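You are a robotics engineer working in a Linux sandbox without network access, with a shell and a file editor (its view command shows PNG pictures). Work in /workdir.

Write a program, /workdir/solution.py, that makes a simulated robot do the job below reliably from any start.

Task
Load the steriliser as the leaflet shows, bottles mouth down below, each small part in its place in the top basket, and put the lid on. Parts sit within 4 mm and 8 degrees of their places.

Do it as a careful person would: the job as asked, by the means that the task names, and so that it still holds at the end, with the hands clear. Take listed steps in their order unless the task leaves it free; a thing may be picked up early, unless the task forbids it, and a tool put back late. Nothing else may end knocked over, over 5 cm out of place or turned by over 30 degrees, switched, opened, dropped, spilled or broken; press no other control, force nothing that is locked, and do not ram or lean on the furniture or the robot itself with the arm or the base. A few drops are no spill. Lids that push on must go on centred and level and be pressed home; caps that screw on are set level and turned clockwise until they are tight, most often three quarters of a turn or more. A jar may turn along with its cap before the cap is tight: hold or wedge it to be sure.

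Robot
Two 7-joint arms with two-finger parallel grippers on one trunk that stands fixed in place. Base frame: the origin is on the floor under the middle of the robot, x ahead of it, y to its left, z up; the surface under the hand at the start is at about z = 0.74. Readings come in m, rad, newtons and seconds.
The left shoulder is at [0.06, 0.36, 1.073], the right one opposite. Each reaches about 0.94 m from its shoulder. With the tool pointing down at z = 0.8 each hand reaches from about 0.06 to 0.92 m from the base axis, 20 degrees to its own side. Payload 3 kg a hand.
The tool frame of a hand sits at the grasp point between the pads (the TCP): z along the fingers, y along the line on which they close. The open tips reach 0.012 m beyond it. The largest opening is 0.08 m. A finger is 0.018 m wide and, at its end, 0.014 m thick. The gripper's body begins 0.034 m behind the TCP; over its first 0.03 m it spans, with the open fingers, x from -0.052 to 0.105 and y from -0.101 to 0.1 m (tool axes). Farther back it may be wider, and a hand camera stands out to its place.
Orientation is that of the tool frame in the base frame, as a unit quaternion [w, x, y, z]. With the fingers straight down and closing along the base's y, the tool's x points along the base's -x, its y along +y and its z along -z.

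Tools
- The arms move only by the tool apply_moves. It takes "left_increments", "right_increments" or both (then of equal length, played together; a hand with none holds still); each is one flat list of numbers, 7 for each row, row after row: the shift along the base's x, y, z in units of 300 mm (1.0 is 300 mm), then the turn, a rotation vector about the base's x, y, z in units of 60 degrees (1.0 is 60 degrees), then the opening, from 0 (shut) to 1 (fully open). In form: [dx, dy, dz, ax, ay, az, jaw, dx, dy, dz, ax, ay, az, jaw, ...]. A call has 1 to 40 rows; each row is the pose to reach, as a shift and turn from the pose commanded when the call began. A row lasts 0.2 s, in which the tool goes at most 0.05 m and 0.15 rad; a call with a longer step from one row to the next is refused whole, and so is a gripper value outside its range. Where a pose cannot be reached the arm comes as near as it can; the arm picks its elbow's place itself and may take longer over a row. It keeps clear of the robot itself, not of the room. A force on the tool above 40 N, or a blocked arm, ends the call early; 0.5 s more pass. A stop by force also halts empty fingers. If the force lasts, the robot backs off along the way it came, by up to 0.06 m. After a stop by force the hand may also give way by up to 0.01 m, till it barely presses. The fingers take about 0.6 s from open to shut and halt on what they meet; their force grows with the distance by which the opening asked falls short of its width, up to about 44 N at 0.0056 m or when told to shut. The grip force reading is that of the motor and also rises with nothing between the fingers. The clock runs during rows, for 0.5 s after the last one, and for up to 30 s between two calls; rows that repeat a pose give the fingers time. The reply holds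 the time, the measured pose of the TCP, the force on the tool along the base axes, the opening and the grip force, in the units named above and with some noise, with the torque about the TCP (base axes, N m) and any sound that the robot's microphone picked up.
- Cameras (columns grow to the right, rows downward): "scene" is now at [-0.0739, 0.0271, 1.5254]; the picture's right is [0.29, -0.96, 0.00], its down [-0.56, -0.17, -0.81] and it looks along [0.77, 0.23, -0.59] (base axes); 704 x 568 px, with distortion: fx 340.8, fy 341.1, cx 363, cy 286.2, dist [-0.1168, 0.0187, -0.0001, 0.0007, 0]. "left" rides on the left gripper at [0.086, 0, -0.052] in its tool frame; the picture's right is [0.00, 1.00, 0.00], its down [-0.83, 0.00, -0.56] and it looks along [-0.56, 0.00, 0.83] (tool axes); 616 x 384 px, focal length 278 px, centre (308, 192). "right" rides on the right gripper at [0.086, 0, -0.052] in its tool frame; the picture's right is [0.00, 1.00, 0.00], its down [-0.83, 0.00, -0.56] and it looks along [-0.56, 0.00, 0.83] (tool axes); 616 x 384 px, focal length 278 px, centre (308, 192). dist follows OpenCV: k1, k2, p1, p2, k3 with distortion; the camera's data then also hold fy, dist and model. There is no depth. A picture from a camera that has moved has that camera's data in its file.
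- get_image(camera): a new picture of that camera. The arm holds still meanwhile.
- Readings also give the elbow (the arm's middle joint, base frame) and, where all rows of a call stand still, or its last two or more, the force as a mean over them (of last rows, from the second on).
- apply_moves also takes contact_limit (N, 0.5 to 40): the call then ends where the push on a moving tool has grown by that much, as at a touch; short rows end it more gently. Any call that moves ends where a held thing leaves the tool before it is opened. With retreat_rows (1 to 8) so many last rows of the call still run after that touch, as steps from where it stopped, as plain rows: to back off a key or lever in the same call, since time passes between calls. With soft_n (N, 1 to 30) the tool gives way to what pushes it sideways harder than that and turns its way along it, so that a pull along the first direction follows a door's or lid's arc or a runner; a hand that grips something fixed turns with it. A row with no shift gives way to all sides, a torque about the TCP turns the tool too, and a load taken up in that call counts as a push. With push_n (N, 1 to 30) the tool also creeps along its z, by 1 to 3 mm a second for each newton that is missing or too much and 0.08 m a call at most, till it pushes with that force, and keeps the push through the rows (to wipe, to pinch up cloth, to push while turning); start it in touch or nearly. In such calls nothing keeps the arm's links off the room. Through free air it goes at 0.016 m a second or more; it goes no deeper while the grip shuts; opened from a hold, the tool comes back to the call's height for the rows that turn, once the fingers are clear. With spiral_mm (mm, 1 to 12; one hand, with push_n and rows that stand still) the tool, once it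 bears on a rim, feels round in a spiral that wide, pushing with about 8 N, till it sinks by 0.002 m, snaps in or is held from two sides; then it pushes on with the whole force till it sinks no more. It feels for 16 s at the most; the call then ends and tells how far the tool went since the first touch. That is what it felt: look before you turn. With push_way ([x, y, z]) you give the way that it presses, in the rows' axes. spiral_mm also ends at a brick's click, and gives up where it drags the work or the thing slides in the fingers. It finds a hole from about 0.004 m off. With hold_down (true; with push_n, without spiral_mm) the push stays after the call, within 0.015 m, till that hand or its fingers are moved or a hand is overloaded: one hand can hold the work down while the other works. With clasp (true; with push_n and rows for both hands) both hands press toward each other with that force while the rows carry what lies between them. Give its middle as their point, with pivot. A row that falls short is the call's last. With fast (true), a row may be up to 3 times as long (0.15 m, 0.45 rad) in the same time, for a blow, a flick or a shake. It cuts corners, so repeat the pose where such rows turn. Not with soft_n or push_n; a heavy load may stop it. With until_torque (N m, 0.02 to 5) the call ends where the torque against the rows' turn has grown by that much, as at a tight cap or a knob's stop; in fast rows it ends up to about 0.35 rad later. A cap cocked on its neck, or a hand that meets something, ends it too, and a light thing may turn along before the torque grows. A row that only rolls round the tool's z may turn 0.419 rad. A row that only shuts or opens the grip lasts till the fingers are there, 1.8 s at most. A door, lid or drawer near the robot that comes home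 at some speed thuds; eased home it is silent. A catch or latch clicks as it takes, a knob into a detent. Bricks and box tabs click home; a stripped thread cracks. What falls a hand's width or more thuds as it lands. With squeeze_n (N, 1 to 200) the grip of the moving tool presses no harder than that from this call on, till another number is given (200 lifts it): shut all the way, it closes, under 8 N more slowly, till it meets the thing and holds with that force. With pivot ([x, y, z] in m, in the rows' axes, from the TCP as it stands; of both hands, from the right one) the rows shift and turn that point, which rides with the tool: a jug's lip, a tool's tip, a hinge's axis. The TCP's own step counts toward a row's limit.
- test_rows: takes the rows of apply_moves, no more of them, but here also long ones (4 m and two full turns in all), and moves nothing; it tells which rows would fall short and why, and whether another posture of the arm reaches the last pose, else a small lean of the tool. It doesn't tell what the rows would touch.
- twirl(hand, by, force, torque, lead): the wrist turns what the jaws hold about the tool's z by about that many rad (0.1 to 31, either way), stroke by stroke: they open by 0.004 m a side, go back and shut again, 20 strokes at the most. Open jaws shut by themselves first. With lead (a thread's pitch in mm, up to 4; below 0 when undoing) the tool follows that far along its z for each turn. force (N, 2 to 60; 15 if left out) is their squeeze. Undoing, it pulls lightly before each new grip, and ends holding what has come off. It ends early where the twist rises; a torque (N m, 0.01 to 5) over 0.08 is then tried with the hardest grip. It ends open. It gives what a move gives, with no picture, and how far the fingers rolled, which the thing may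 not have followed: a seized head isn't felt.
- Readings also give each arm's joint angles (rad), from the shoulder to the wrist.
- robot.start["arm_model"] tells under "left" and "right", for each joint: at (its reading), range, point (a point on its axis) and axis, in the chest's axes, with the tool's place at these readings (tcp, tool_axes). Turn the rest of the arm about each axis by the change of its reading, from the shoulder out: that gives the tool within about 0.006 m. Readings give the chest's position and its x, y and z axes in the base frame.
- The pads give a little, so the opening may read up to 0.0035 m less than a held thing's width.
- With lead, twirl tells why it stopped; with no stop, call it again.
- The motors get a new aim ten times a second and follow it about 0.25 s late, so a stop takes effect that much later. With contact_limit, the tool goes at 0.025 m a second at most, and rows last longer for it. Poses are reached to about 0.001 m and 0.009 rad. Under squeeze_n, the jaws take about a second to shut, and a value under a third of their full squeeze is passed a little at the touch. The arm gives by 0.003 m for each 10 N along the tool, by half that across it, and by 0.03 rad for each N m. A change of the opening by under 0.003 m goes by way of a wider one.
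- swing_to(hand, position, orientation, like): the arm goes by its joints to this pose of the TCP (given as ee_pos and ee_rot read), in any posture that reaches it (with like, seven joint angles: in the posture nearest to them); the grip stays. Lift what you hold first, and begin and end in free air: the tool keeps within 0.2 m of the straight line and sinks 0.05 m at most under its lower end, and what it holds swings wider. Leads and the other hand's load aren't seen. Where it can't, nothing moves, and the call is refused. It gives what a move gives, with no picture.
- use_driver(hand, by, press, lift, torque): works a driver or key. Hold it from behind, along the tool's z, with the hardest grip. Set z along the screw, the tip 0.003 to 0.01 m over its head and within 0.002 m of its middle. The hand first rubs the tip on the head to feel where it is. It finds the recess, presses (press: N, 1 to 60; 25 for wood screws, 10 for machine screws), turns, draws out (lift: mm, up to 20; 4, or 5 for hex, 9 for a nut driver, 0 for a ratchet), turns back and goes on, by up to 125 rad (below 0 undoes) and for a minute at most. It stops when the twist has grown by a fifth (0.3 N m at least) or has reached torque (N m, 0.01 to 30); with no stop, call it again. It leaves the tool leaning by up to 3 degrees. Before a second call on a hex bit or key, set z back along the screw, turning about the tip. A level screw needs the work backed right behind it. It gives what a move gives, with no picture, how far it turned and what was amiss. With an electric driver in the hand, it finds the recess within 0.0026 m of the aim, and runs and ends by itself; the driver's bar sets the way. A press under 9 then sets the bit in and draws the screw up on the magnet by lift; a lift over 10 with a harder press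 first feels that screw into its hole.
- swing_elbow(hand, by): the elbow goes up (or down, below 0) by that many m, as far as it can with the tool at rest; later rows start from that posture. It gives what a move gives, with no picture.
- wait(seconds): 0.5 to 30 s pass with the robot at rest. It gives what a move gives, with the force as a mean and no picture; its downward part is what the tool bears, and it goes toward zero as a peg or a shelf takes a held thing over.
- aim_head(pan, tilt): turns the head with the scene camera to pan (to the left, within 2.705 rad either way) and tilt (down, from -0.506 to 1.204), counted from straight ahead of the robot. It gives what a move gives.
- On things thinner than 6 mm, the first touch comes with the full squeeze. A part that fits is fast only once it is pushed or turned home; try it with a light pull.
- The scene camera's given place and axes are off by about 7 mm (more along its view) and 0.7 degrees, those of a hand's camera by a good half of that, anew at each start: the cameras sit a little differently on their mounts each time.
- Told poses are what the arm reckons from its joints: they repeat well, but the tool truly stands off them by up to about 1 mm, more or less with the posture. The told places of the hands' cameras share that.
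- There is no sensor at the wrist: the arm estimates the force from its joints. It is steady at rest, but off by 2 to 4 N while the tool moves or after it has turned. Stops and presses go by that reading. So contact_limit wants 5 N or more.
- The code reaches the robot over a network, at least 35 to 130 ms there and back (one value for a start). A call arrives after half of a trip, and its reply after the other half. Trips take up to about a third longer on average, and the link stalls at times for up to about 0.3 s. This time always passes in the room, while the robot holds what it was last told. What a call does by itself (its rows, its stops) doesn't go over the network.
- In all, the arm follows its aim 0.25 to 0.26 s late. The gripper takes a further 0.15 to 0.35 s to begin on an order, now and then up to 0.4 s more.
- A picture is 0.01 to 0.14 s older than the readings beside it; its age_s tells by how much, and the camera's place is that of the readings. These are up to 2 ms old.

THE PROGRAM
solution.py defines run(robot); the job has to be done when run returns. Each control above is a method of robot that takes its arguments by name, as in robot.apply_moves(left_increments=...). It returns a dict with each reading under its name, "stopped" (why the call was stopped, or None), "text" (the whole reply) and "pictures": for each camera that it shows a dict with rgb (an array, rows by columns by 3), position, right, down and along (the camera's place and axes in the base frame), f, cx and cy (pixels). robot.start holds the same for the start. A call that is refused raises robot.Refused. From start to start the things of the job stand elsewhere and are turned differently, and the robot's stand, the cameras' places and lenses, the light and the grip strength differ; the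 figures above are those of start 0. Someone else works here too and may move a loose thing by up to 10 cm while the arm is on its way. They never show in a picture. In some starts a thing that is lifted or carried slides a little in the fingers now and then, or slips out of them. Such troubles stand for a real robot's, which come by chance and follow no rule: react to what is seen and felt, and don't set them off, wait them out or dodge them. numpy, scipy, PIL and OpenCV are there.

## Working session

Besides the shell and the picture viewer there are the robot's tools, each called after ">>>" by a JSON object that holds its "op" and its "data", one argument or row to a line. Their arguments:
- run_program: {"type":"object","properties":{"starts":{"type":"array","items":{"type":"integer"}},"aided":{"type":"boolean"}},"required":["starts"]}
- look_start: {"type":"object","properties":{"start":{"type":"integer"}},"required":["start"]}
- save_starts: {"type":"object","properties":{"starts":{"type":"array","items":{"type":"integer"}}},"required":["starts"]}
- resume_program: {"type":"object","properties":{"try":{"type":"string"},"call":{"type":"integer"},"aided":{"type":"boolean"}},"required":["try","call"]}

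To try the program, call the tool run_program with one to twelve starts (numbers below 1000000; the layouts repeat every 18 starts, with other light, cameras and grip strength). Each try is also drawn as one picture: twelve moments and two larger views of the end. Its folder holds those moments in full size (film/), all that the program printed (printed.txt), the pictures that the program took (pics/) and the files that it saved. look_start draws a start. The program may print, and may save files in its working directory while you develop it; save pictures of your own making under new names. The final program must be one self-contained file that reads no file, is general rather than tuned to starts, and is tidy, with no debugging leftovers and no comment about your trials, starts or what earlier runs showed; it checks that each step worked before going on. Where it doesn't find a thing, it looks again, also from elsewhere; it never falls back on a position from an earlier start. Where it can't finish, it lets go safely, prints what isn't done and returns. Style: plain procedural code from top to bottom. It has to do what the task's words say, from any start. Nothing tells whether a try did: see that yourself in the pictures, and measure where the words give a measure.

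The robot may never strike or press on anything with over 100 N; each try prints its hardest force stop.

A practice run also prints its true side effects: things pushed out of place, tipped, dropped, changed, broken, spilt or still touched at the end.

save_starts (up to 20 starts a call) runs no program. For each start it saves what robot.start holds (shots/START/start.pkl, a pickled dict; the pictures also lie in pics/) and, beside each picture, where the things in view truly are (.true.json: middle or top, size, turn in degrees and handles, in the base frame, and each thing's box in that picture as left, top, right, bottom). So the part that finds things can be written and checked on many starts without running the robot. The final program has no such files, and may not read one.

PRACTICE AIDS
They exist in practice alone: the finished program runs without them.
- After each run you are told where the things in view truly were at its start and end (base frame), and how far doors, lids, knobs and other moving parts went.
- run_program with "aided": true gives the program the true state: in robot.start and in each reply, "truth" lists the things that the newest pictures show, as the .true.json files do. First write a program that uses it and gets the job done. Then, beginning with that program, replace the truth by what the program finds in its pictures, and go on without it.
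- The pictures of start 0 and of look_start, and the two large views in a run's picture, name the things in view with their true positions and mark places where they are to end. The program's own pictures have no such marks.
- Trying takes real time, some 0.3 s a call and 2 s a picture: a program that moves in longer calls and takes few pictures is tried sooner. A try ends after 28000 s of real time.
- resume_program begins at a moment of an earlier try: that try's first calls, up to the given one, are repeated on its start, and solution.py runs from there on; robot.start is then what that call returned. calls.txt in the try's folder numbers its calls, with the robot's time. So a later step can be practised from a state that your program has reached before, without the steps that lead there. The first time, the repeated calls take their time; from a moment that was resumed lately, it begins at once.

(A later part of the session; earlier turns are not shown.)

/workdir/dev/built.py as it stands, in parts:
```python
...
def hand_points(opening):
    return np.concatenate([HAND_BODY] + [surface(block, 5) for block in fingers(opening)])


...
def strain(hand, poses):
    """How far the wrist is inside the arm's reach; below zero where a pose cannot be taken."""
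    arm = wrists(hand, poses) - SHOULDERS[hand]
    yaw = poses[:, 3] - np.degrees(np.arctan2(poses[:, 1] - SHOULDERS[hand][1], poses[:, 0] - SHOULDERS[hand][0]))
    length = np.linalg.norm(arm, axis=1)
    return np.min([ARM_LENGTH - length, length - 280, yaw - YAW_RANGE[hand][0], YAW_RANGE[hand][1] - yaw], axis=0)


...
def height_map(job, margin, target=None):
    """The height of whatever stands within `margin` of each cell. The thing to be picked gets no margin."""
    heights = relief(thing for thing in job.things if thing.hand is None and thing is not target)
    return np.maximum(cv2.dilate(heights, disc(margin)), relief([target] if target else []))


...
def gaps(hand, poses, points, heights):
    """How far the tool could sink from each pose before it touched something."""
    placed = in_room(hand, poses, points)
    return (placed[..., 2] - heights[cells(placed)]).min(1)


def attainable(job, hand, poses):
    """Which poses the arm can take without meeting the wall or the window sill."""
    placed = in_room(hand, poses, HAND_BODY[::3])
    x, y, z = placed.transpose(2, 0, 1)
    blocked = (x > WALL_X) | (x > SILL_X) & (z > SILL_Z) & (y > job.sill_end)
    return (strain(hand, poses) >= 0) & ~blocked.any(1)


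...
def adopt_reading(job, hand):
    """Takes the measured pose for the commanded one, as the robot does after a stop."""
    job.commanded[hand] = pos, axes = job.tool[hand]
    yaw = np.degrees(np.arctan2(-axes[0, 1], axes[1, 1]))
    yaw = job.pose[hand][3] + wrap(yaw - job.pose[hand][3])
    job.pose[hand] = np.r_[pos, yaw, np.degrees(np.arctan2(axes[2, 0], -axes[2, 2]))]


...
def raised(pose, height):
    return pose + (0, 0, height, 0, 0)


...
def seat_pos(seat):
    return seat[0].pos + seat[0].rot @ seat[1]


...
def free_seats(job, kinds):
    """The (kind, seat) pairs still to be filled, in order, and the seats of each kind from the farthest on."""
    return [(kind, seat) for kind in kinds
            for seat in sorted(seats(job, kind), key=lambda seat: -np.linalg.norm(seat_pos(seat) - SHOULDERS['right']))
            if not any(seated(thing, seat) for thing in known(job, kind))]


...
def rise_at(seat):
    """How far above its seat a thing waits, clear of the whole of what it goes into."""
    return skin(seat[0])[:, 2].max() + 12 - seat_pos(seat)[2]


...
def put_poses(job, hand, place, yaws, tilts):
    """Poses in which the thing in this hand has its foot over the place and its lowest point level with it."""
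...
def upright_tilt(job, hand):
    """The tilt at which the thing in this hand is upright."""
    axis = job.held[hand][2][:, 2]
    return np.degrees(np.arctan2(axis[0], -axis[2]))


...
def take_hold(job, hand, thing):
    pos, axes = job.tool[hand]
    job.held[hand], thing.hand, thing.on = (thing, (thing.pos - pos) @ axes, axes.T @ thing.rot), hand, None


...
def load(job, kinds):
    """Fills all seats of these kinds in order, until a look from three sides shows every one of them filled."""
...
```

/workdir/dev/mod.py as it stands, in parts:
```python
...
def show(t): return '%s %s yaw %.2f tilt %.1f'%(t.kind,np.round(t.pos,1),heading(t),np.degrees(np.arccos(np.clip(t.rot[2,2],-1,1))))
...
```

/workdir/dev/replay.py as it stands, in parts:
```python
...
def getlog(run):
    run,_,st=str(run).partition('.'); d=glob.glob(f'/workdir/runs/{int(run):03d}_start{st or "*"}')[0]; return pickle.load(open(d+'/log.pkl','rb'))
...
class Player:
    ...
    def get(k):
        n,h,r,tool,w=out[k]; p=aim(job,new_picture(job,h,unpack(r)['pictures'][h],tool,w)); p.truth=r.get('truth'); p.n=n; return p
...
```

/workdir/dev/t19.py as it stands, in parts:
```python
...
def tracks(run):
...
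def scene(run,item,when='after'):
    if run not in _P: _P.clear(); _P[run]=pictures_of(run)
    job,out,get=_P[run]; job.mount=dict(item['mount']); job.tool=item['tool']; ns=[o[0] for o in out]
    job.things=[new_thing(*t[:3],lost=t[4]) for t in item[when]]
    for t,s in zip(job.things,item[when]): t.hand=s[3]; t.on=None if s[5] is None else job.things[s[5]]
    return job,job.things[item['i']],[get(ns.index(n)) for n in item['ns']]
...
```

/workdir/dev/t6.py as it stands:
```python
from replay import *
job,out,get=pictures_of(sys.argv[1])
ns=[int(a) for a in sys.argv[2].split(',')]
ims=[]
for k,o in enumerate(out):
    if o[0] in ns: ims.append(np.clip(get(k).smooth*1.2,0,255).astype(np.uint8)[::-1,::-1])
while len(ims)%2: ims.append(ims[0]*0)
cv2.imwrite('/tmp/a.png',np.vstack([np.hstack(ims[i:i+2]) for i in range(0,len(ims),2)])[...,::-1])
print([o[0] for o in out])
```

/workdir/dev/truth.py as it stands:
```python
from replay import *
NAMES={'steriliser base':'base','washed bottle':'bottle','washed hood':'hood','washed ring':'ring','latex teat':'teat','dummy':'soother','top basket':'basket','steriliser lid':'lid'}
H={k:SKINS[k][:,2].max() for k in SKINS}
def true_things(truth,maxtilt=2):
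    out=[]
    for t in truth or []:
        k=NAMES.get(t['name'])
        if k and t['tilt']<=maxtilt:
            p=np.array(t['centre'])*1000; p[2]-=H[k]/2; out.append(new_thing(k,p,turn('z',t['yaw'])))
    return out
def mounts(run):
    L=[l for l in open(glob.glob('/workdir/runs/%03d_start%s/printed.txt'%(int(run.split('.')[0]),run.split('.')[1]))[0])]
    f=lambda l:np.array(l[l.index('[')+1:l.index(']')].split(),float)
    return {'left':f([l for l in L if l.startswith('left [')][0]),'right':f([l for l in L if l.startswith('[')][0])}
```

```bash
cd /workdir/dev && python3 odd.py 13 1,11,13; python3 odd.py 13 17 > /tmp/o.txt; wc -l /tmp/o.txt; head -50 /tmp/o.txt; tail -8 /tmp/o.txt
```

```text
== 013_start1
bottle right [ 859. -161.  744.] lean 0 [ 72. -40.] cost 25 tip 75+0 yaw 10 tilt -15 w 48 cpu 0.3
   track1 bottle 0.49 [-0.3 -0.2  0.3] [-0.  0. -0.]
basket left [660. 457. 740.] lean 0 [0. 0.] cost 0 tip 34+0 yaw 50 tilt 0 w 21 cpu 0.4
   track1 basket 0.20 UNSEEN [0. 0. 0.] [0. 0. 0.]
Looking again: a basket is no longer where it was
   track3 basket 0.19 UNSEEN [0. 0. 0.] [0. 0. 0.]
FIND basket found 0.85 [666.2 508.  740. ] lean 0 head -87 cpu 10
teat right [ 667. -161.  744.] lean 0 [ 52. -56.] cost 14 tip 4.5+0 yaw 60 tilt 0 w 23 cpu 0.6
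   let go [-0.   0.4  5.7] drop 0 yaw 51 tilt -7
soother right [ 603. -161.  744.] lean 0 [104.   0.] cost 0 tip 31.5+0 yaw 40 tilt 0 w 17 cpu 0.3
   in hand soother 0.77 [-0.9  0.7  5.7] [-0.2 -0.2  0. ]
lid left [895. 520. 741.] lean 0 [0. 0.] cost 46 tip 42+0 yaw -150 tilt 35 w 34 cpu 0.2
Traceback (most recent call last):
  File "solution.py", line 1463, in run
    rec.aim_head(pan=2.4, tilt=0.0); rec.get_image(camera='scene')
    ~~~~~~~~~~~~^^^^^^^^^^^^^^^^^^^
  File "solution.py", line 1449, in call
    r = getattr(robot, name)(**kw)
Refused: no such method
calls 265 time [630.4] cpu 76
  TRUE bo 0.4/0/0 0.4/0/0 0.8/0/0 1.0/0/0 | ba ? | ri 0.1/1/0 1.0/1/0 1.0/1/0 0.0/1/0 | te 1.1/1/0 ? 0.1/1/0 0.1/1/0 | so ? ? | ho 1.6/0/0 1.5/0/0 0.8/0/0 0.8/0/0 | li ?
== 013_start11
bottle right [ 857. -162.  744.] lean 0 [ 72. -40.] cost 26 tip 75+0 yaw 10 tilt -15 w 48 cpu 0.3
   track1 bottle 0.51 [-0.4  0.1  0.5] [ 0.  -0.1 -0. ]
lid left [934. 517. 740.] lean 0 [0. 0.] cost 74 tip 42+0 yaw -170 tilt 40 w 34 cpu 0.3
Traceback (most recent call last):
  File "solution.py", line 1463, in run
    rec.aim_head(pan=2.4, tilt=0.0); rec.get_image(camera='scene')
    ~~~~~~~~~~~~^^^^^^^^^^^^^^^^^^^
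  File "solution.py", line 1449, in call
    r = getattr(robot, name)(**kw)
Refused: no such method
calls 257 time [605.2] cpu 65
  TRUE bo 1.0/0/0 1.6/0/0 0.3/0/0 1.3/0/0 | ba ? | ri 1.3/1/0 0.8/1/0 0.6/1/0 0.6/1/0 | te 0.7/1/0 1.0/1/0 0.8/1/0 ? | so ? ? | ho 0.8/0/0 0.9/0/0 0.1/0/0 0.9/0/0 | li ?
== 013_start13
teat right [ 674. -305.  744.] lean 0 [ 52. -56.] cost 14 tip 4.5+0 yaw 40 tilt 0 w 23 cpu 0.8
   track1 teat 0.10 UNSEEN [0. 0. 0.] [0. 0. 0.]
   track1 teat 0.09 UNSEEN [0. 0. 0.] [0. 0. 0.]
   track1 teat 0.10 UNSEEN [0. 0. 0.] [0. 0. 0.]
Looking again: a teat does not show on its seat
lid left [934. 519. 740.] lean 0 [0. 0.] cost 74 tip 42+0 yaw -170 tilt 40 w 34 cpu 0.3
Traceback (most recent call last):
  File "solution.py", line 1463, in run
    rec.aim_head(pan=2.4, tilt=0.0); rec.get_image(camera='scene')
    ~~~~~~~~~~~~^^^^^^^^^^^^^^^^^^^
  File "solution.py", line 1449, in call
    r = getattr(robot, name)(**kw)
Refused: no such method
calls 273 time [649.8] cpu 67
  TRUE bo 1.1/0/0 2.0/0/0 0.8/0/0 0.9/0/0 | ba ? | ri 1.5/1/0 1.7/1/0 1.9/1/0 2.1/1/0 | te ? 1.6/1/0 0.9/1/0 1.6/1/0 | so ? ? | ho 1.7/0/0 2.2/0/0 1.0/0/0 1.9/0/0 | li ?
1128 /tmp/o.txt
== 013_start17
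basket left [662. 353. 740.] lean 0 [0. 0.] cost 1 tip 34+0 yaw 40 tilt 0 w 21 cpu 0.4
  #80 229.0 stopped in row 9 (left hand): the held thing left the tool; the commanded pose is now the measured one
   let go [-21.1 299.   10.5] drop 0 yaw 45 tilt -0
Looking again: a basket slipped out of the fingers
   track3 basket 0.02 UNSEEN [0. 0. 0.] [0. 0. 0.]
FIND basket found 0.81 [661.3 354.2 740. ] lean 0 head -86 cpu 11
basket left [661. 354. 740.] lean 0 [0. 0.] cost 1 tip 34+0 yaw 40 tilt 0 w 21 cpu 0.5
  #94 273.4 stopped in row 9 (left hand): the held thing left the tool; the commanded pose is now the measured one
   let go [-20.8 297.5  13.5] drop 0 yaw 45 tilt 0
Looking again: a basket slipped out of the fingers
   track3 basket 0.03 UNSEEN [0. 0. 0.] [0. 0. 0.]
FIND basket found 0.79 [663.  353.4 740. ] lean 0 head -86 cpu 10
hood right [ 800. -256.  744.] lean 0 [-104.   56.] cost 68 tip 10+4 yaw 40 tilt -15 w 41 cpu 0.7
Looking again: a hood cannot be seated as it is held
   let go at [ 449. -125.  768.   30.  -10.]
hood right [ 451. -125.  740.] lean 1 [-104.   56.] cost 73 tip 10+4 yaw 30 tilt -15 w 41 cpu 0.8
Looking again: a hood cannot be seated as it is held
   let go at [ 449. -126.  769.   30.  -10.]
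hood right [ 450. -125.  740.] lean 1 [-104.   56.] cost 73 tip 10+4 yaw 30 tilt -20 w 41 cpu 0.8
   track1 hood 0.01 UNSEEN [0. 0. 0.] [0. 0. 0.]
Looking again: a hood is no longer where it was
  #258 648.5 right hand out of reach, approached as far as the arm can: row 9 (row 9: joint 3, 6 at its end (1 is at the shoulder); short by 0.011 m and 0.105 rad)
  #259 649.7 right hand out of reach, approached as far as the arm can: row 3 (row 3: joint 3, 6 at its end (1 is at the shoulder); short by 0.008 m and 0.105 rad)
  #260 651.0 right hand out of reach, approached as far as the arm can: row 3 (row 3: joint 3, 6 at its end (1 is at the shoulder); short by 0.012 m and 0.087 rad)
  #261 652.4 right hand out of reach, approached as far as the arm can: row 3 (row 3: joint 3, 6 at its end (1 is at the shoulder); short by 0.005 m and 0.0 rad)
  #262 653.6 right hand out of reach, approached as far as the arm can: row 3 (row 3: joint 3, 6 at its end (1 is at the shoulder); short by 0.005 m and 0.0 rad)
  #263 655.0 right hand out of reach, approached as far as the arm can: row 4 (row 4: joint 3, 6 at its end (1 is at the shoulder); short by 0.029 m and 0.052 rad)
  #264 656.5 right hand out of reach, approached as far as the arm can: row 4 (row 4: joint 6, 7 at its end (1 is at the shoulder); short by 0.009 m and 0.105 rad)
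  #265 657.8 right hand out of reach, approached as far as the arm can: row 3 (row 3: joint 6, 7 at its end (1 is at the shoulder); short by 0.006 m and 0.087 rad)
  #266 659.0 right hand out of reach, approached as far as the arm can: row 3 (row 3: joint 6, 7 at its end (1 is at the shoulder); short by 0.006 m and 0.035 rad)
  #267 660.5 right hand out of reach, approached as far as the arm can: row 3 (row 3: joint 6, 7 at its end (1 is at the shoulder); short by 0.005 m and 0.052 rad)
  #268 661.7 right hand out of reach, approached as far as the arm can: row 3 (row 3: joint 3, 6, 7 at its end (1 is at the shoulder); short by 0.005 m and 0.087 rad)
  #269 662.9 right hand out of reach, approached as far as the arm can: row 3 (row 3: joint 3, 6, 7 at its end (1 is at the shoulder); short by 0.01 m and 0.087 rad)
  #270 664.4 right hand out of reach, approached as far as the arm can: row 4 (row 4: joint 3, 6, 7 at its end (1 is at the shoulder); short by 0.022 m and 0.122 rad)
  #271 665.9 right hand out of reach, approached as far as the arm can: row 4 (row 4: joint 3, 6, 7 at its end (1 is at the shoulder); short by 0.03 m and 0.122 rad)
  #272 667.1 right hand out of reach, approached as far as the arm can: row 3 (row 3: joint 3, 6, 7 at its end (1 is at the shoulder); short by 0.005 m and 0.0 rad)
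  #273 668.4 right hand out of reach, approached as far as the arm can: row 3 (row 3: joint 6, 7 at its end (1 is at the shoulder); short by 0.006 m and 0.087 rad)
  #274 669.6 right hand out of reach, approached as far as the arm can: row 3 (row 3: joint 6, 7 at its end (1 is at the shoulder); short by 0.009 m and 0.087 rad)
  #275 671.0 right hand out of reach, approached as far as the arm can: row 4 (row 4: joint 6, 7 at its end (1 is at the shoulder); short by 0.013 m and 0.105 rad)
  #276 672.3 right hand out of reach, approached as far as the arm can: row 3 (row 3: joint 6, 7 at its end (1 is at the shoulder); short by 0.007 m and 0.035 rad)
  #277 673.7 right hand out of reach, approached as far as the arm can: row 4 (row 4: joint 6, 7 at its end (1 is at the shoulder); short by 0.014 m and 0.105 rad)
  #278 675.1 right hand out of reach, approached as far as the arm can: row 4 (row 4: joint 6, 7 at its end (1 is at the shoulder); short by 0.014 m and 0.105 rad)
  #279 676.6 right hand out of reach, approached as far as the arm can: row 4 (row 4: joint 6, 7 at its end (1 is at the shoulder); short by 0.04 m and 0.087 rad)
  #280 678.1 right hand out of reach, approached as far as the arm can: row 4 (row 4: joint 6, 7 at its end (1 is at the shoulder); short by 0.039 m and 0.07 rad)
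  #281 679.5 right hand out of reach, approached as far as the arm can: row 4 (row 4: joint 6, 7 at its end (1 is at the shoulder); short by 0.039 m and 0.122 rad)
  #282 680.8 right hand out of reach, approached as far as the arm can: row 3 (row 3: joint 6, 7 at its end (1 is at the shoulder); short by 0.006 m and 0.035 rad)
  #283 682.0 right hand out of reach, approached as far as the arm can: row 3 (row 3: joint 6, 7 at its end (1 is at the shoulder); short by 0.011 m and 0.087 rad)
  #284 683.2 right hand out of reach, approached as far as the arm can: row 3 (row 3: joint 6, 7 at its end (1 is at the shoulder); short by 0.01 m and 0.087 rad)
  #285 684.5 right hand out of reach, approached as far as the arm can: row 3 (row 3: joint 6, 7 at its end (1 is at the shoulder); short by 0.006 m and 0.052 rad)
           ~~~~~~~~~~~~^^
Refused: no such method
calls 1780 time [2989.6] cpu 230
  TRUE bo 1.3/0/0 0.4/0/0 1.3/0/0 1.4/0/0 | ba ? | ri 0.5/1/0 1.8/1/0 1.3/1/0 0.6/1/0 | te 2.7/1/0 0.7/1/0 1.4/1/0 ? | so ? ? | ho ? ? ? ? | li ?
```

```bash
cd /workdir/dev && python3 t6.py 13.17 77,83,91,105,109,112 | cut -c1-300; sed -n 74,82p ../runs/013_start17/calls.txt | cut -c1-200
```

```text
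[2, 4, 6, 8, 10, 12, 16, 18, 21, 23, 26, 30, 34, 36, 40, 44, 46, 50, 52, 56, 58, 62, 66, 71, 73, 75, 77, 85, 87, 89, 91, 99, 101, 103, 105, 109, 113, 116, 118, 120, 123, 127, 131, 133, 137, 141, 143, 147, 151, 153, 157, 161, 163, 167, 171, 173, 177, 181, 183, 187, 191, 193, 197, 201, 203, 207, 211, 
74 216.4 s apply_moves
75 216.5 s get_image
76 222.1 s apply_moves
77 222.2 s get_image
78 225.0 s apply_moves
79 226.6 s apply_moves
80 229.0 s apply_moves
81 230.0 s apply_moves
82 231.6 s apply_moves
```

```bash
cd /workdir/dev && cat > t20.py <<'EOF'
from replay import *
st,log=getlog(sys.argv[1]); h=sys.argv[4] if len(sys.argv)>4 else 'right'
if len(sys.argv)>5: print([j['range'] for j in st['arm_model'][h]['joints']] if 'joints' in st['arm_model'][h] else st['arm_model'][h])
for n in range(int(sys.argv[2])-1,int(sys.argv[3])):
    name,kw,r=log[n]
    if h+'_ee_pos' in r and (h+'_increments' in kw and len(kw[h+'_increments'])>14 or name!='apply_moves'):
        A=Rotation.from_quat(np.roll(r[h+'_ee_rot'],-1)).as_matrix()
        print(n+1,np.round(np.array(r[h+'_ee_pos'])*1000),'yaw %.0f tilt %.0f'%(np.degrees(np.arctan2(-A[0,1],A[1,1])),np.degrees(np.arctan2(A[2,0],-A[2,2]))),np.round(r[h+'_joint angles'],2),np.round(np.array(r[h+'_elbow'])*1000),(r['stopped'] or '')[:30])
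EOF
python3 t20.py 13.17 222 262 right 1 | cut -c1-400; python3 -c "
import pickle;st=pickle.load(open('/workdir/shots/0/start.pkl','rb'));print(list(st));print(st['arm_model'])" | cut -c1-2500
```

```text
{'at': [-0.05864, -0.23667, -0.00733, 2.31588, -0.00192, 1.06221, -0.06493], 'range': [[-2.86234, 2.86234], [-1.72788, 1.72788], [-2.86234, 2.86234], [0.10472, 3.03687], [-2.86234, 2.86234], [-0.57596, 3.12414], [-3.64774, 2.07694]], 'point': [[0.06, -0.36, 0.0], [0.06, -0.36, 0.0], [-0.014, -0.3557, 0.3072], [0.0661, -0.361, 0.3265], [0.4409, -0.3854, 0.2117], [0.4409, -0.3854, 0.2117], [0.5287, 
222 [ 799. -257.  814.] yaw 40 tilt -15 [-0.3   0.94  0.5   1.52 -0.43  0.58 -0.38] [ 356. -410. 1201.] 
224 [ 798. -257.  772.] yaw 40 tilt -15 [-0.27  1.02  0.47  1.49 -0.45  0.53 -0.38] [ 366. -406. 1176.] 
226 [723. 137. 984.] yaw 37 tilt -15 [ 0.37  0.96  0.5   0.97 -0.47  1.04  0.17] [ 326. -213. 1193.] 
228 [ 448. -126.  808.] yaw 30 tilt -10 [ 0.11  0.31  0.3   2.59 -0.71  0.1   0.56] [ 229. -317. 1349.] 
230 [ 449. -125.  768.] yaw 30 tilt -10 [ 0.29  0.44  0.09  2.52 -0.93  0.    0.76] [ 259. -294. 1323.] stopped in row 4 (right hand):
232 [ 450. -126.  811.] yaw 30 tilt -10 [ 0.05  0.31  0.35  2.59 -0.74  0.11  0.58] [ 228. -323. 1350.] 
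233 [ 568. -146.  980.] yaw 170 tilt 6 [-0.93  0.42  1.39  2.21 -0.64  0.87 -2.11] [ 211. -426. 1355.] 
235 [ 389. -229.  979.] yaw 60 tilt 6 [-1.96  0.58  2.34  2.72 -0.55  1.02 -0.22] [  68. -497. 1369.] 
237 [372. -33. 980.] yaw -50 tilt 6 [-1.7   0.2   2.48  2.51 -0.03  0.78  1.68] [ 111. -365. 1396.] 
239 [ 450. -126.  810.] yaw 30 tilt -15 [-2.1  -0.34  2.85  2.54  1.22  0.04 -0.96] [ 172. -216. 1344.] 
241 [ 449. -125.  769.] yaw 30 tilt -15 [-2.07 -0.5   2.84  2.41  1.66  0.07 -1.35] [ 187. -178. 1313.] 
243 [723. 138. 983.] yaw 37 tilt -15 [-2.09 -1.07  2.31  0.94  0.79  1.12 -0.27] [ 264. -127. 1175.] 
245 [ 449. -126.  808.] yaw 30 tilt -10 [-1.56 -0.49  2.3   2.52  1.24  0.32 -0.88] [ 119. -161. 1325.] 
247 [ 449. -126.  769.] yaw 30 tilt -10 [-1.67 -0.6   2.44  2.44  1.44  0.31 -1.04] [ 137. -136. 1298.] stopped in row 3 (right hand):
249 [ 449. -125.  812.] yaw 30 tilt -10 [-1.55 -0.48  2.28  2.52  1.22  0.32 -0.87] [ 117. -164. 1328.] 
250 [ 568. -146.  981.] yaw 170 tilt 6 [-1.68 -0.17  2.08  2.24  0.13  0.74 -2.65] [ 142. -275. 1378.] 
252 [ 390. -229.  981.] yaw 60 tilt 6 [-2.07  0.53  2.46  2.72 -0.46  0.99 -0.29] [  56. -476. 1378.] 
254 [372. -33. 980.] yaw -50 tilt 6 [-1.69  0.2   2.47  2.51 -0.03  0.78  1.68] [ 111. -367. 1396.] 
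256 [ 449. -126.  811.] yaw 30 tilt -20 [-2.42 -0.33  2.88  2.7  -0.42 -0.25  0.39] [ 208. -259. 1346.] 
258 [ 477. -132.  870.] yaw 65 tilt -14 [-2.54 -0.45  2.86  2.03 -2.6  -0.56  1.92] [ 244. -261. 1324.] 
259 [ 476. -133.  870.] yaw 65 tilt -14 [-2.55 -0.45  2.86  2.03 -2.59 -0.57  1.91] [ 245. -262. 1323.] 
260 [ 476. -134.  871.] yaw 65 tilt -14 [-2.54 -0.44  2.86  2.04 -2.6  -0.57  1.91] [ 243. -262. 1325.] 
261 [ 475. -134.  870.] yaw 65 tilt -14 [-2.55 -0.44  2.87  2.04 -2.58 -0.56  1.89] [ 244. -264. 1325.] 
262 [ 474. -134.  872.] yaw 65 tilt -14 [-2.55 -0.44  2.86  2.04 -2.58 -0.57  1.89] [ 244. -264. 1325.] 
['stopped', 'text', 'time_s', 'left_ee_pos', 'left_ee_rot', 'left_wrist_force', 'left_wrist_torque', 'left_grip_width', 'left_grip_force', 'left_joint angles', 'left_elbow', 'right_ee_pos', 'right_ee_rot', 'right_wrist_force', 'right_wrist_torque', 'right_grip_width', 'right_grip_force', 'right_joint angles', 'right_elbow', 'chest position', 'chest axes', 'head pan, tilt', 'pictures', 'arm_model']
{'left': {'at': [0.13666, -0.32568, 0.13177, 2.40751, 0.04922, 1.05645, 0.23789], 'range': [[-2.86234, 2.86234], [-1.72788, 1.72788], [-2.86234, 2.86234], [0.10472, 3.03687], [-2.86234, 2.86234], [-0.57596, 3.12414], [-3.64774, 2.07694]], 'point': [[0.06, 0.36, 0.0], [0.06, 0.36, 0.0], [-0.0402, 0.3738, 0.2994], [0.0351, 0.3525, 0.3256], [0.3986, 0.2603, 0.2088], [0.3986, 0.2603, 0.2088], [0.4843, 0.2395, 0.1019]], 'axis': [[0.0, 0.0, -1.0], [0.1362, 0.9907, 0.0], [0.317, -0.0436, -0.9474], [0.2583, 0.9651, 0.042], [-0.8467, 0.2052, 0.491], [0.2352, 0.972, -0.0008], [-0.001, 0.001, 1.0]], 'slides': [False, False, False, False, False, False, False], 'tcp': [0.4844, 0.2394, 0.0019], 'tool_axes': [[-1.0, -0.0005, -0.001], [-0.0005, 1.0, -0.001], [0.001, -0.001, -1.0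]]}, 'right': {'at': [0.1885, -0.0452, 0.09303, 2.12092, 0.00471, 1.06605, 0.27908], 'range': [[-2.86234, 2.86234], [-1.72788, 1.72788], [-2.86234, 2.86234], [0.10472, 3.03687], [-2.86234, 2.86234], [-0.57596, 3.12414], [-3.64774, 2.07694]], 'point': [[0.06, -0.36, 0.0], [0.06, -0.36, 0.0], [0.046, -0.3627, 0.3157], [0.1251, -0.3398, 0.3194], [0.4865, -0.2358, 0.2058], [0.4865, -0.2358, 0.2058], [0.571, -0.2116, 0.0988]], 'axis': [[0.0, 0.0, 1.0], [-0.1874, 0.9823, 0.0], [-0.0444, -0.0085, 0.999], [-0.2777, 0.9607, -0.0042], [0.8413, 0.2411, -0.4839], [-0.2756, 0.9613, -0.0001], [-0.0002, -0.0002, -1.0]], 'slides': [False, False, False, False, False, False, False], 'tcp': [0.571, -0.2116, -0.0012], 'tool_axes': [[-1.0, -0.0001, 0.0002], [-0.0001, 1.0, -0.0002], [-0.0002, -0.0002, -1.0]]}}
```

```bash
cd /workdir/dev && grep -m1 -A14 '^hood' ../runs/013_start17/printed.txt | cut -c1-120; cat > t21.py <<'EOF'
from t19 import *
import t19
np.set_printoptions(suppress=True,linewidth=200)
run='13.17'
# shorten the log for speed
st,log=getlog(run)
if len(log)>300: pickle.dump((st,log[:262]),open('/workdir/runs/013_start17/log.pkl','wb'))
I=[i for i in tracks(run) if i['ns'][0]==227]
print([(i['kind'],i['r']) for i in I])
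job,t,P=scene(run,I[-1]); hood=[t for t in job.things if t.hand][0]
job.sill_end=job.things[0].pos[1]+200; job.pose={'right':np.zeros(5)}; job.commanded={}; adopt_reading(job,'right'); job.width['right']=41; job.held={'right':None,'left':None}; take_hold(job,'right',hood)
seat=free_seats(job,['hood'])[0][1]; print(seat[1],seat_pos(seat),upright_tilt(job,'right'),job.held['right'][1],job.pose['right'],[show(t) for t in job.things[:5]])
hand='right'; tilt=upright_tilt(job,hand)
for dt in (0,-1.5,-3):
    poses=put_poses(job,hand,seat_pos(seat),np.arange(0,90,5.),tilt+dt)
    print(dt,'yaw',poses[:,3]); print(' strain',strain(hand,poses).round()); print(' att',attainable(job,hand,poses)*1,attainable(job,hand,raised(poses,rise_at(seat)))*1); print(' gap',gaps(hand,poses,hand_points(50),height_map(job,2)).round())
EOF
python3 t21.py
```

```text
hood right [ 800. -256.  744.] lean 0 [-104.   56.] cost 68 tip 10+4 yaw 40 tilt -15 w 41 cpu 0.7
   track1 hood 0.91 [-0.9  0.1  1. ] [-0.  0.  0.]
   in hand hood 0.87 [-1.   0.4  0.9] [-0.1 -4.7  0. ]
   track1 basket 0.85 [-0.1  0.2 -0.8] [-0.1  0.1 -0.1]
Looking again: a hood cannot be seated as it is held
   in hand hood 0.76 [ 0.2  0.  -0.3] [-0.1  3.6  0. ]
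   let go at [ 449. -125.  768.   30.  -10.]
   track3 hood 0.87 [ 1.8  0.2 -1. ] [ 2.5 -3.4 -0.1]
LOOK [ 449. -125.  741.] cpu 1 ba 0.3/0.5/0.2 bo 1.6/-0.3/0.3 bo 0.4/-0.7/0.5 bo 0.6/0.2/0.8 bo 1.4/-0.3/0.8 ri 1.4/-0.0
hood right [ 451. -125.  740.] lean 1 [-104.   56.] cost 73 tip 10+4 yaw 30 tilt -15 w 41 cpu 0.8
   track1 hood 0.94 [-0.9  0.3  1.7] [-0.2 -0.  -0. ]
   in hand hood 0.88 [-1.   0.1  0.3] [ 0.2 -4.7 -0.1]
   track1 basket 0.83 [ 0.1 -0.   0.6] [ 0.1 -0.   0. ]
Looking again: a hood cannot be seated as it is held
   in hand hood 0.76 [-0.3  0.2 -0. ] [ 0.   0.2 -0. ]
[('hood', np.True_), ('basket', np.True_)]
[-104.    56.     3.8] [723.68404894 138.05642957 893.46617325] -10.219470145916292 [ 4.50176214  0.37028108 27.40759406] [722.6        137.1        984.          37.39493762 -14.86512496] ['mat [ 738.8 -365.1  740. ] yaw -88.64 tilt 0.0', 'base [684.1  27.1 740. ] yaw -81.50 tilt 0.0', 'basket [684.   26.8 890. ] yaw -81.32 tilt 0.2', 'lid [939.9 439.8 740. ] yaw -88.88 tilt 0.0', 'leaflet [862.   15.4 743. ] yaw -90.00 tilt 61.0']
0 yaw [ 0.  5. 10. 15. 20. 25. 30. 35. 40. 45. 50. 55. 60. 65. 70. 75. 80. 85.]
 strain [ -6.  -4.  -3.  -1.  -0.   0.   1.   1.   1.   1.  -0.  -1.  -2.  -3.  -5.  -7.  -9. -12.]
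 att [0 0 0 0 0 1 1 1 1 1 0 0 0 0 0 0 0 0] [0 0 0 0 0 0 0 0 0 0 0 0 0 0 0 0 0 0]
 gap [-11. -11. -11. -11. -11. -11. -11. -11. -10. -10. -10.  -9.  -9. -10. -10. -10. -16. -17.]
-1.5 yaw [ 0.  5. 10. 15. 20. 25. 30. 35. 40. 45. 50. 55. 60. 65. 70. 75. 80. 85.]
 strain [-2.  1.  2.  4.  5.  6.  7.  7.  7.  6.  6.  5.  3.  2. -0. -3. -5. -8.]
 att [0 1 1 1 1 1 1 1 1 1 1 1 1 1 0 0 0 0] [0 0 0 0 0 1 1 1 1 0 0 0 0 0 0 0 0 0]
 gap [-11. -11. -11. -11. -11. -11. -11. -11. -10.  -9.  -8.  -8.  -8.  -8.  -9. -10. -15. -16.]
-3 yaw [ 0.  5. 10. 15. 20. 25. 30. 35. 40. 45. 50. 55. 60. 65. 70. 75. 80. 85.]
 strain [ 3.  5.  7.  9. 10. 11. 12. 12. 12. 12. 11. 10.  8.  7.  4.  2. -1. -4.]
 att [1 1 1 1 1 1 1 1 1 1 1 1 1 1 1 1 0 0] [0 0 1 1 1 1 1 1 1 0 0 0 0 0 0 0 0 0]
 gap [-11. -11. -11. -11. -11. -11. -11. -11. -10.  -9.  -8.  -8.  -8.  -8.  -9. -10. -15. -16.]262 apply_moves
```

```bash
cd /workdir/dev && cat > t22.py <<'EOF'
from replay import *
np.set_printoptions(suppress=True,linewidth=200)
for run in sys.argv[1].split(','):
    st,log=getlog(run); print(run,end=' ')
    for h in ('right','left'):
        Q=np.array([r[h+'_joint angles'] for n,k,r in log if h+'_ee_pos' in r]); print(h[0],Q.min(0).round(1),Q.max(0).round(1),end=' ')
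    print()
EOF
python3 t22.py 11.0,11.2,12.6,12.7,12.9,12.10,13.1,13.11,13.13
cat > /workdir/solution.py <<'EOF'
import numpy as np
def run(robot):
    s=robot.start; print(s['right_joint angles'],s['right_ee_pos'])
    def show(name,**k):
        try:
            r=getattr(robot,name)(**k); print(name,r.get('time_s'),r.get('right_ee_pos'),r.get('right_ee_rot'),r.get('right_joint angles'),r['stopped'],[l for l in r['text'].split('\n') if not l.startswith(('left_','right_','chest','head'))][:6])
        except robot.Refused as e: print(name,'REFUSED',e)
    show('apply_moves',right_increments=sum(([0,0,k*.1,0,0,0,1] for k in (1,2,3,4,5,6,6)),[]))
    show('swing_to',hand='right',position=[.5,-.4,1.07],orientation=[0,0,1,0],like=[0,0,0,2.2,0,1.05,0])
    show('apply_moves',right_increments=[0,0,.1,0,0,0,1]*2)
    show('swing_to',hand='left',position=[.5,.45,1.07],orientation=[0,0,1,0],like=[0,0,0,2.2,0,1.05,0])
    show('swing_elbow',hand='right',by=0.05)
    show('wait',seconds=0.5)
EOF
```

```text
11.0 r [-0.3 -0.3 -0.1  1.  -0.4  0.4 -2.8] [0.7 1.1 0.6 2.3 0.1 1.4 1.3] l [-0.5 -0.1 -0.2  1.  -1.   0.4 -3.1] [0.3 1.3 0.7 2.4 0.1 1.2 1.4] 
11.2 r [-0.3 -0.5 -0.1  0.9 -2.5  0.2 -3.1] [0.7 1.3 0.9 2.6 0.1 1.4 1.3] l [-0.5 -0.1 -0.3  1.  -1.4  0.2 -3.1] [0.6 1.3 0.5 2.2 0.2 1.2 1.4] 
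12.6 r [-0.4 -0.3 -0.1  0.9 -0.5  0.2 -2.9] [0.7 1.1 0.5 2.3 0.2 1.3 1.4] l [-0.4 -0.1 -0.3  1.1 -0.9  0.4 -3.2] [0.7 1.2 0.3 2.2 0.2 1.2 1.4] 
12.7 r [-0.6 -0.4 -0.   1.  -0.7  0.3 -2.9] [0.6 1.1 0.9 2.7 0.1 1.3 1.3] l [-0.2 -0.1 -0.2  1.2 -1.   0.3 -3. ] [0.6 1.1 0.6 2.3 0.2 1.2 1.5] 
12.9 r [-0.4 -0.3 -0.1  1.  -0.4  0.2 -2.9] [0.7 1.  0.6 2.4 0.1 1.3 1.2] l [-0.3 -0.1 -0.2  1.2 -0.9  0.4 -3.1] [0.5 1.1 0.6 2.4 0.2 1.2 1.4] 
12.10 r [-0.4 -0.3 -0.1  0.9 -1.  -0.  -2.9] [0.7 1.1 0.6 2.5 0.1 1.2 1.3] l [-0.5 -0.1 -0.2  0.9 -1.5  0.3 -3. ] [0.5 1.4 0.8 2.2 0.1 1.3 1.5] 
13.1 r [-0.4 -0.3 -0.4  1.  -0.5  0.  -2.9] [0.7 1.1 0.6 2.3 0.3 1.3 1.3] l [-0.6 -0.1 -0.2  1.1 -0.9  0.4 -3. ] [0.6 1.2 0.5 2.2 0.2 1.3 1.4] 
13.11 r [-0.5 -0.3 -0.3  0.9 -2.2 -0.2 -2.9] [0.9 1.1 0.6 2.4 0.1 1.3 1.3] l [-0.5 -0.1 -0.2  0.8 -1.4  0.4 -3.1] [0.4 1.4 0.8 2.3 0.1 1.2 1.4] 
13.13 r [-0.6 -0.3  0.1  0.9 -1.2  0.1 -2.9] [0.6 1.2 0.9 2.5 0.3 1.3 1.3] l [-0.4 -0.1 -0.2  0.8 -1.3  0.3 -3. ] [0.5 1.4 0.5 2.2 0.1 1.2 1.5] 
```

>>> {"op": "resume_program", "data": {
  "try": "013_start17",
  "call": 270
}}

```text
start 17: the program ran to its end; ended at 675 s after 6 calls; force stops 0; side effects: none; picture: runs/014_start17/film.png
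truly, at the start (base frame, m): steriliser base middle [0.684, 0.027, 0.818], turned -82.0 degrees; washed bottle middle [0.863, -0.255, 0.794], turned -89.0 degrees; washed hood middle [0.799, -0.256, 0.765], turned -89.0 degrees; washed ring middle [0.735, -0.258, 0.754], turned -89.0 degrees; latex teat middle [0.671, -0.259, 0.763], turned -89.0 degrees; washed bottle middle [0.864, -0.327, 0.794], turned -89.0 degrees; washed hood middle [0.8, -0.328, 0.765], turned -89.0 degrees; washed ring middle [0.736, -0.33, 0.754], turned -89.0 degrees; latex teat middle [0.672, -0.331, 0.763], turned -89.0 degrees; washed bottle middle [0.866, -0.399, 0.794], turned -89.0 degrees; washed hood middle [0.802, -0.4, 0.765], turned -89.0 degrees; washed ring middle [0.738, -0.402, 0.754], turned -89.0 degrees; latex teat middle [0.674, -0.403, 0.763], turned -89.0 degrees; washed bottle middle [0.868, -0.471, 0.794], turned -89.0 degrees; washed hood middle [0.804, -0.472, 0.765], turned -89.0 degrees; washed ring middle [0.74, -0.474, 0.754], turned -89.0 degrees
truly, at the end (base frame, m): steriliser base middle [0.684, 0.027, 0.818], turned -82.0 degrees; washed bottle middle [0.714, 0.104, 0.836], turned -92.0 degrees; washed hood middle [0.475, -0.043, 0.761], turned -102.0 degrees; washed ring middle [0.693, -0.024, 0.904], turned -81.0 degrees; latex teat middle [0.637, -0.033, 0.913], turned -81.0 degrees; washed bottle middle [0.735, -0.039, 0.836], turned -122.0 degrees; washed hood middle [0.8, -0.328, 0.765], turned -89.0 degrees; washed ring middle [0.677, 0.078, 0.904], turned -71.0 degrees; latex teat middle [0.621, 0.068, 0.913], turned -101.0 degrees; washed bottle middle [0.634, 0.094, 0.836], turned -41.0 degrees; washed hood middle [0.802, -0.4, 0.765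], turned -89.0 degrees; washed ring middle [0.74, 0.035, 0.904], turned -81.0 degrees; latex teat middle [0.732, 0.087, 0.913], turned -90.0 degrees; washed bottle middle [0.655, -0.051, 0.836], turned -82.0 degrees; washed hood middle [0.804, -0.472, 0.765], turned -89.0 degrees; washed ring middle [0.629, 0.018, 0.904], turned -96.0 degrees
[-2.494, -0.356, 2.847, 2.089, -2.679, -0.571, 2.065] [0.4587, -0.1353, 0.894]
apply_moves 665.2 [0.457, -0.1357, 0.9021] [0.107, -0.512, 0.851, 0.054] [-2.475, -0.332, 2.829, 2.1, -2.688, -0.576, 2.075] None ['time_s: 665.2', 'right hand out of reach, approached as far as the arm can: row 1 (row 1: joint 3, 6, 7 at its end (1 is at the shoulder); short by 0.022 m and 0.017 rad)', "right joints allow a turn about the tool's z of: [0.0, -5.76]"]
swing_to 670.5 [0.4999, -0.3998, 1.0699] [0.0, 0.0, 1.0, -0.001] [-0.129, -0.316, 0.037, 2.414, 0.012, 1.042, -0.099] None ['time_s: 670.5']
apply_moves 671.5 [0.5002, -0.3999, 1.1002] [0.001, 0.0, 1.0, -0.001] [-0.127, -0.342, 0.035, 2.36, 0.01, 1.122, -0.099] None ['time_s: 671.5', "right joints allow a turn about the tool's z of: [2.269, -4.363]"]
swing_to 672.6 [0.5003, -0.3999, 1.0998] [0.0, 0.0, 1.0, -0.001] [-0.127, -0.342, 0.035, 2.36, 0.01, 1.122, -0.099] None ['time_s: 672.6']
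swing_elbow 673.5 [0.5002, -0.3999, 1.1] [0.001, 0.0, 1.0, -0.001] [-0.127, -0.342, 0.035, 2.36, 0.01, 1.122, -0.099] None ['time_s: 673.5', 'right hand out of reach, approached as far as the arm can: row 1']
wait 674.6 [0.5002, -0.3999, 1.0999] [0.001, 0.0, 1.0, -0.001] [-0.127, -0.342, 0.035, 2.36, 0.01, 1.122, -0.099] None ['time_s: 674.6']
```

```bash
cd /workdir/dev && python3 t19.py 13.13 teat 8,10,11,12,13 2>&1 | cut -c1-300; grep -B5 -A12 -m1 'teat 0.10 UNSEEN' ../runs/013_start13/printed.txt | cut -c1-120
```

```text
[(0, 'track', 133), (1, 'track', 137), (2, 'track', 141), (3, 'track', 143), (4, 'track', 147), (5, 'track', 151), (6, 'track', 153), (7, 'track', 157), (8, 'track', 161), (9, 'track', 163), (10, 'track', 167), (11, 'track', 171), (12, 'track', 174), (13, 'track', 177), (14, 'track', 181), (15, 'tra
8 teat [684.7  31.1 893.7] yaw -82.06 tilt 0.1 0.76
10 teat [580.4  73.8 955.3] yaw -102.17 tilt 3.2 0.74
11 teat [582.3  73.3 893.8] yaw -111.87 tilt 0.0 0.02
12 teat [582.3  73.3 893.8] yaw -111.87 tilt 0.0 0.01
13 teat [582.3  73.3 893.8] yaw -111.87 tilt 0.0 0.01
teat right [ 674. -305.  744.] lean 0 [ 52. -56.] cost 14 tip 4.5+0 yaw 40 tilt 0 w 23 cpu 0.8
   track1 teat 0.82 [-0.4  0.2  0.2] [ 0.1 -0.1  0. ]
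   in hand teat 0.74 [0.  0.7 0.4] [-1.   3.3  0. ]
   track1 basket 0.80 [ 1.3  0.1 -0. ] [ 0.1  0.  -0. ]
   let go [ 0.8 -0.4 -3.1] drop 0 yaw 17 tilt -3
   track1 teat 0.10 UNSEEN [0. 0. 0.] [0. 0. 0.]
   track1 teat 0.09 UNSEEN [0. 0. 0.] [0. 0. 0.]
   track1 teat 0.10 UNSEEN [0. 0. 0.] [0. 0. 0.]
Looking again: a teat does not show on its seat
   track3 basket 0.81 [-1.6 -0.1 -0.3] [-0.1  0.1  0.1]
   track3 ring 0.78 [ 0.3 -0.3  0.6] [-0.7  0.1 -0. ]
   track3 ring 0.77 [ 0.  -0.3  0.6] [-0.7 -0.8  0. ]
   track3 ring 0.78 [ 0.2 -0.3  0.5] [-0.2 -0.1  0. ]
   track3 ring 0.76 [0.5 0.1 0.5] [ 0.4 -0.6  0. ]
   track3 teat 0.69 [-0.4 -0.4  0.4] [ 0.   0.1 -0. ]
   track3 teat 0.66 [-0.4 -0.1  0.7] [ 0.1 -0.7  0. ]
   track3 teat 0.74 [0.  1.  0.2] [ 0.3 -0.2 -0. ]
   track3 teat 0.74 [-0.6  0.6 -0.3] [-0.1 -0.3  0. ]
```

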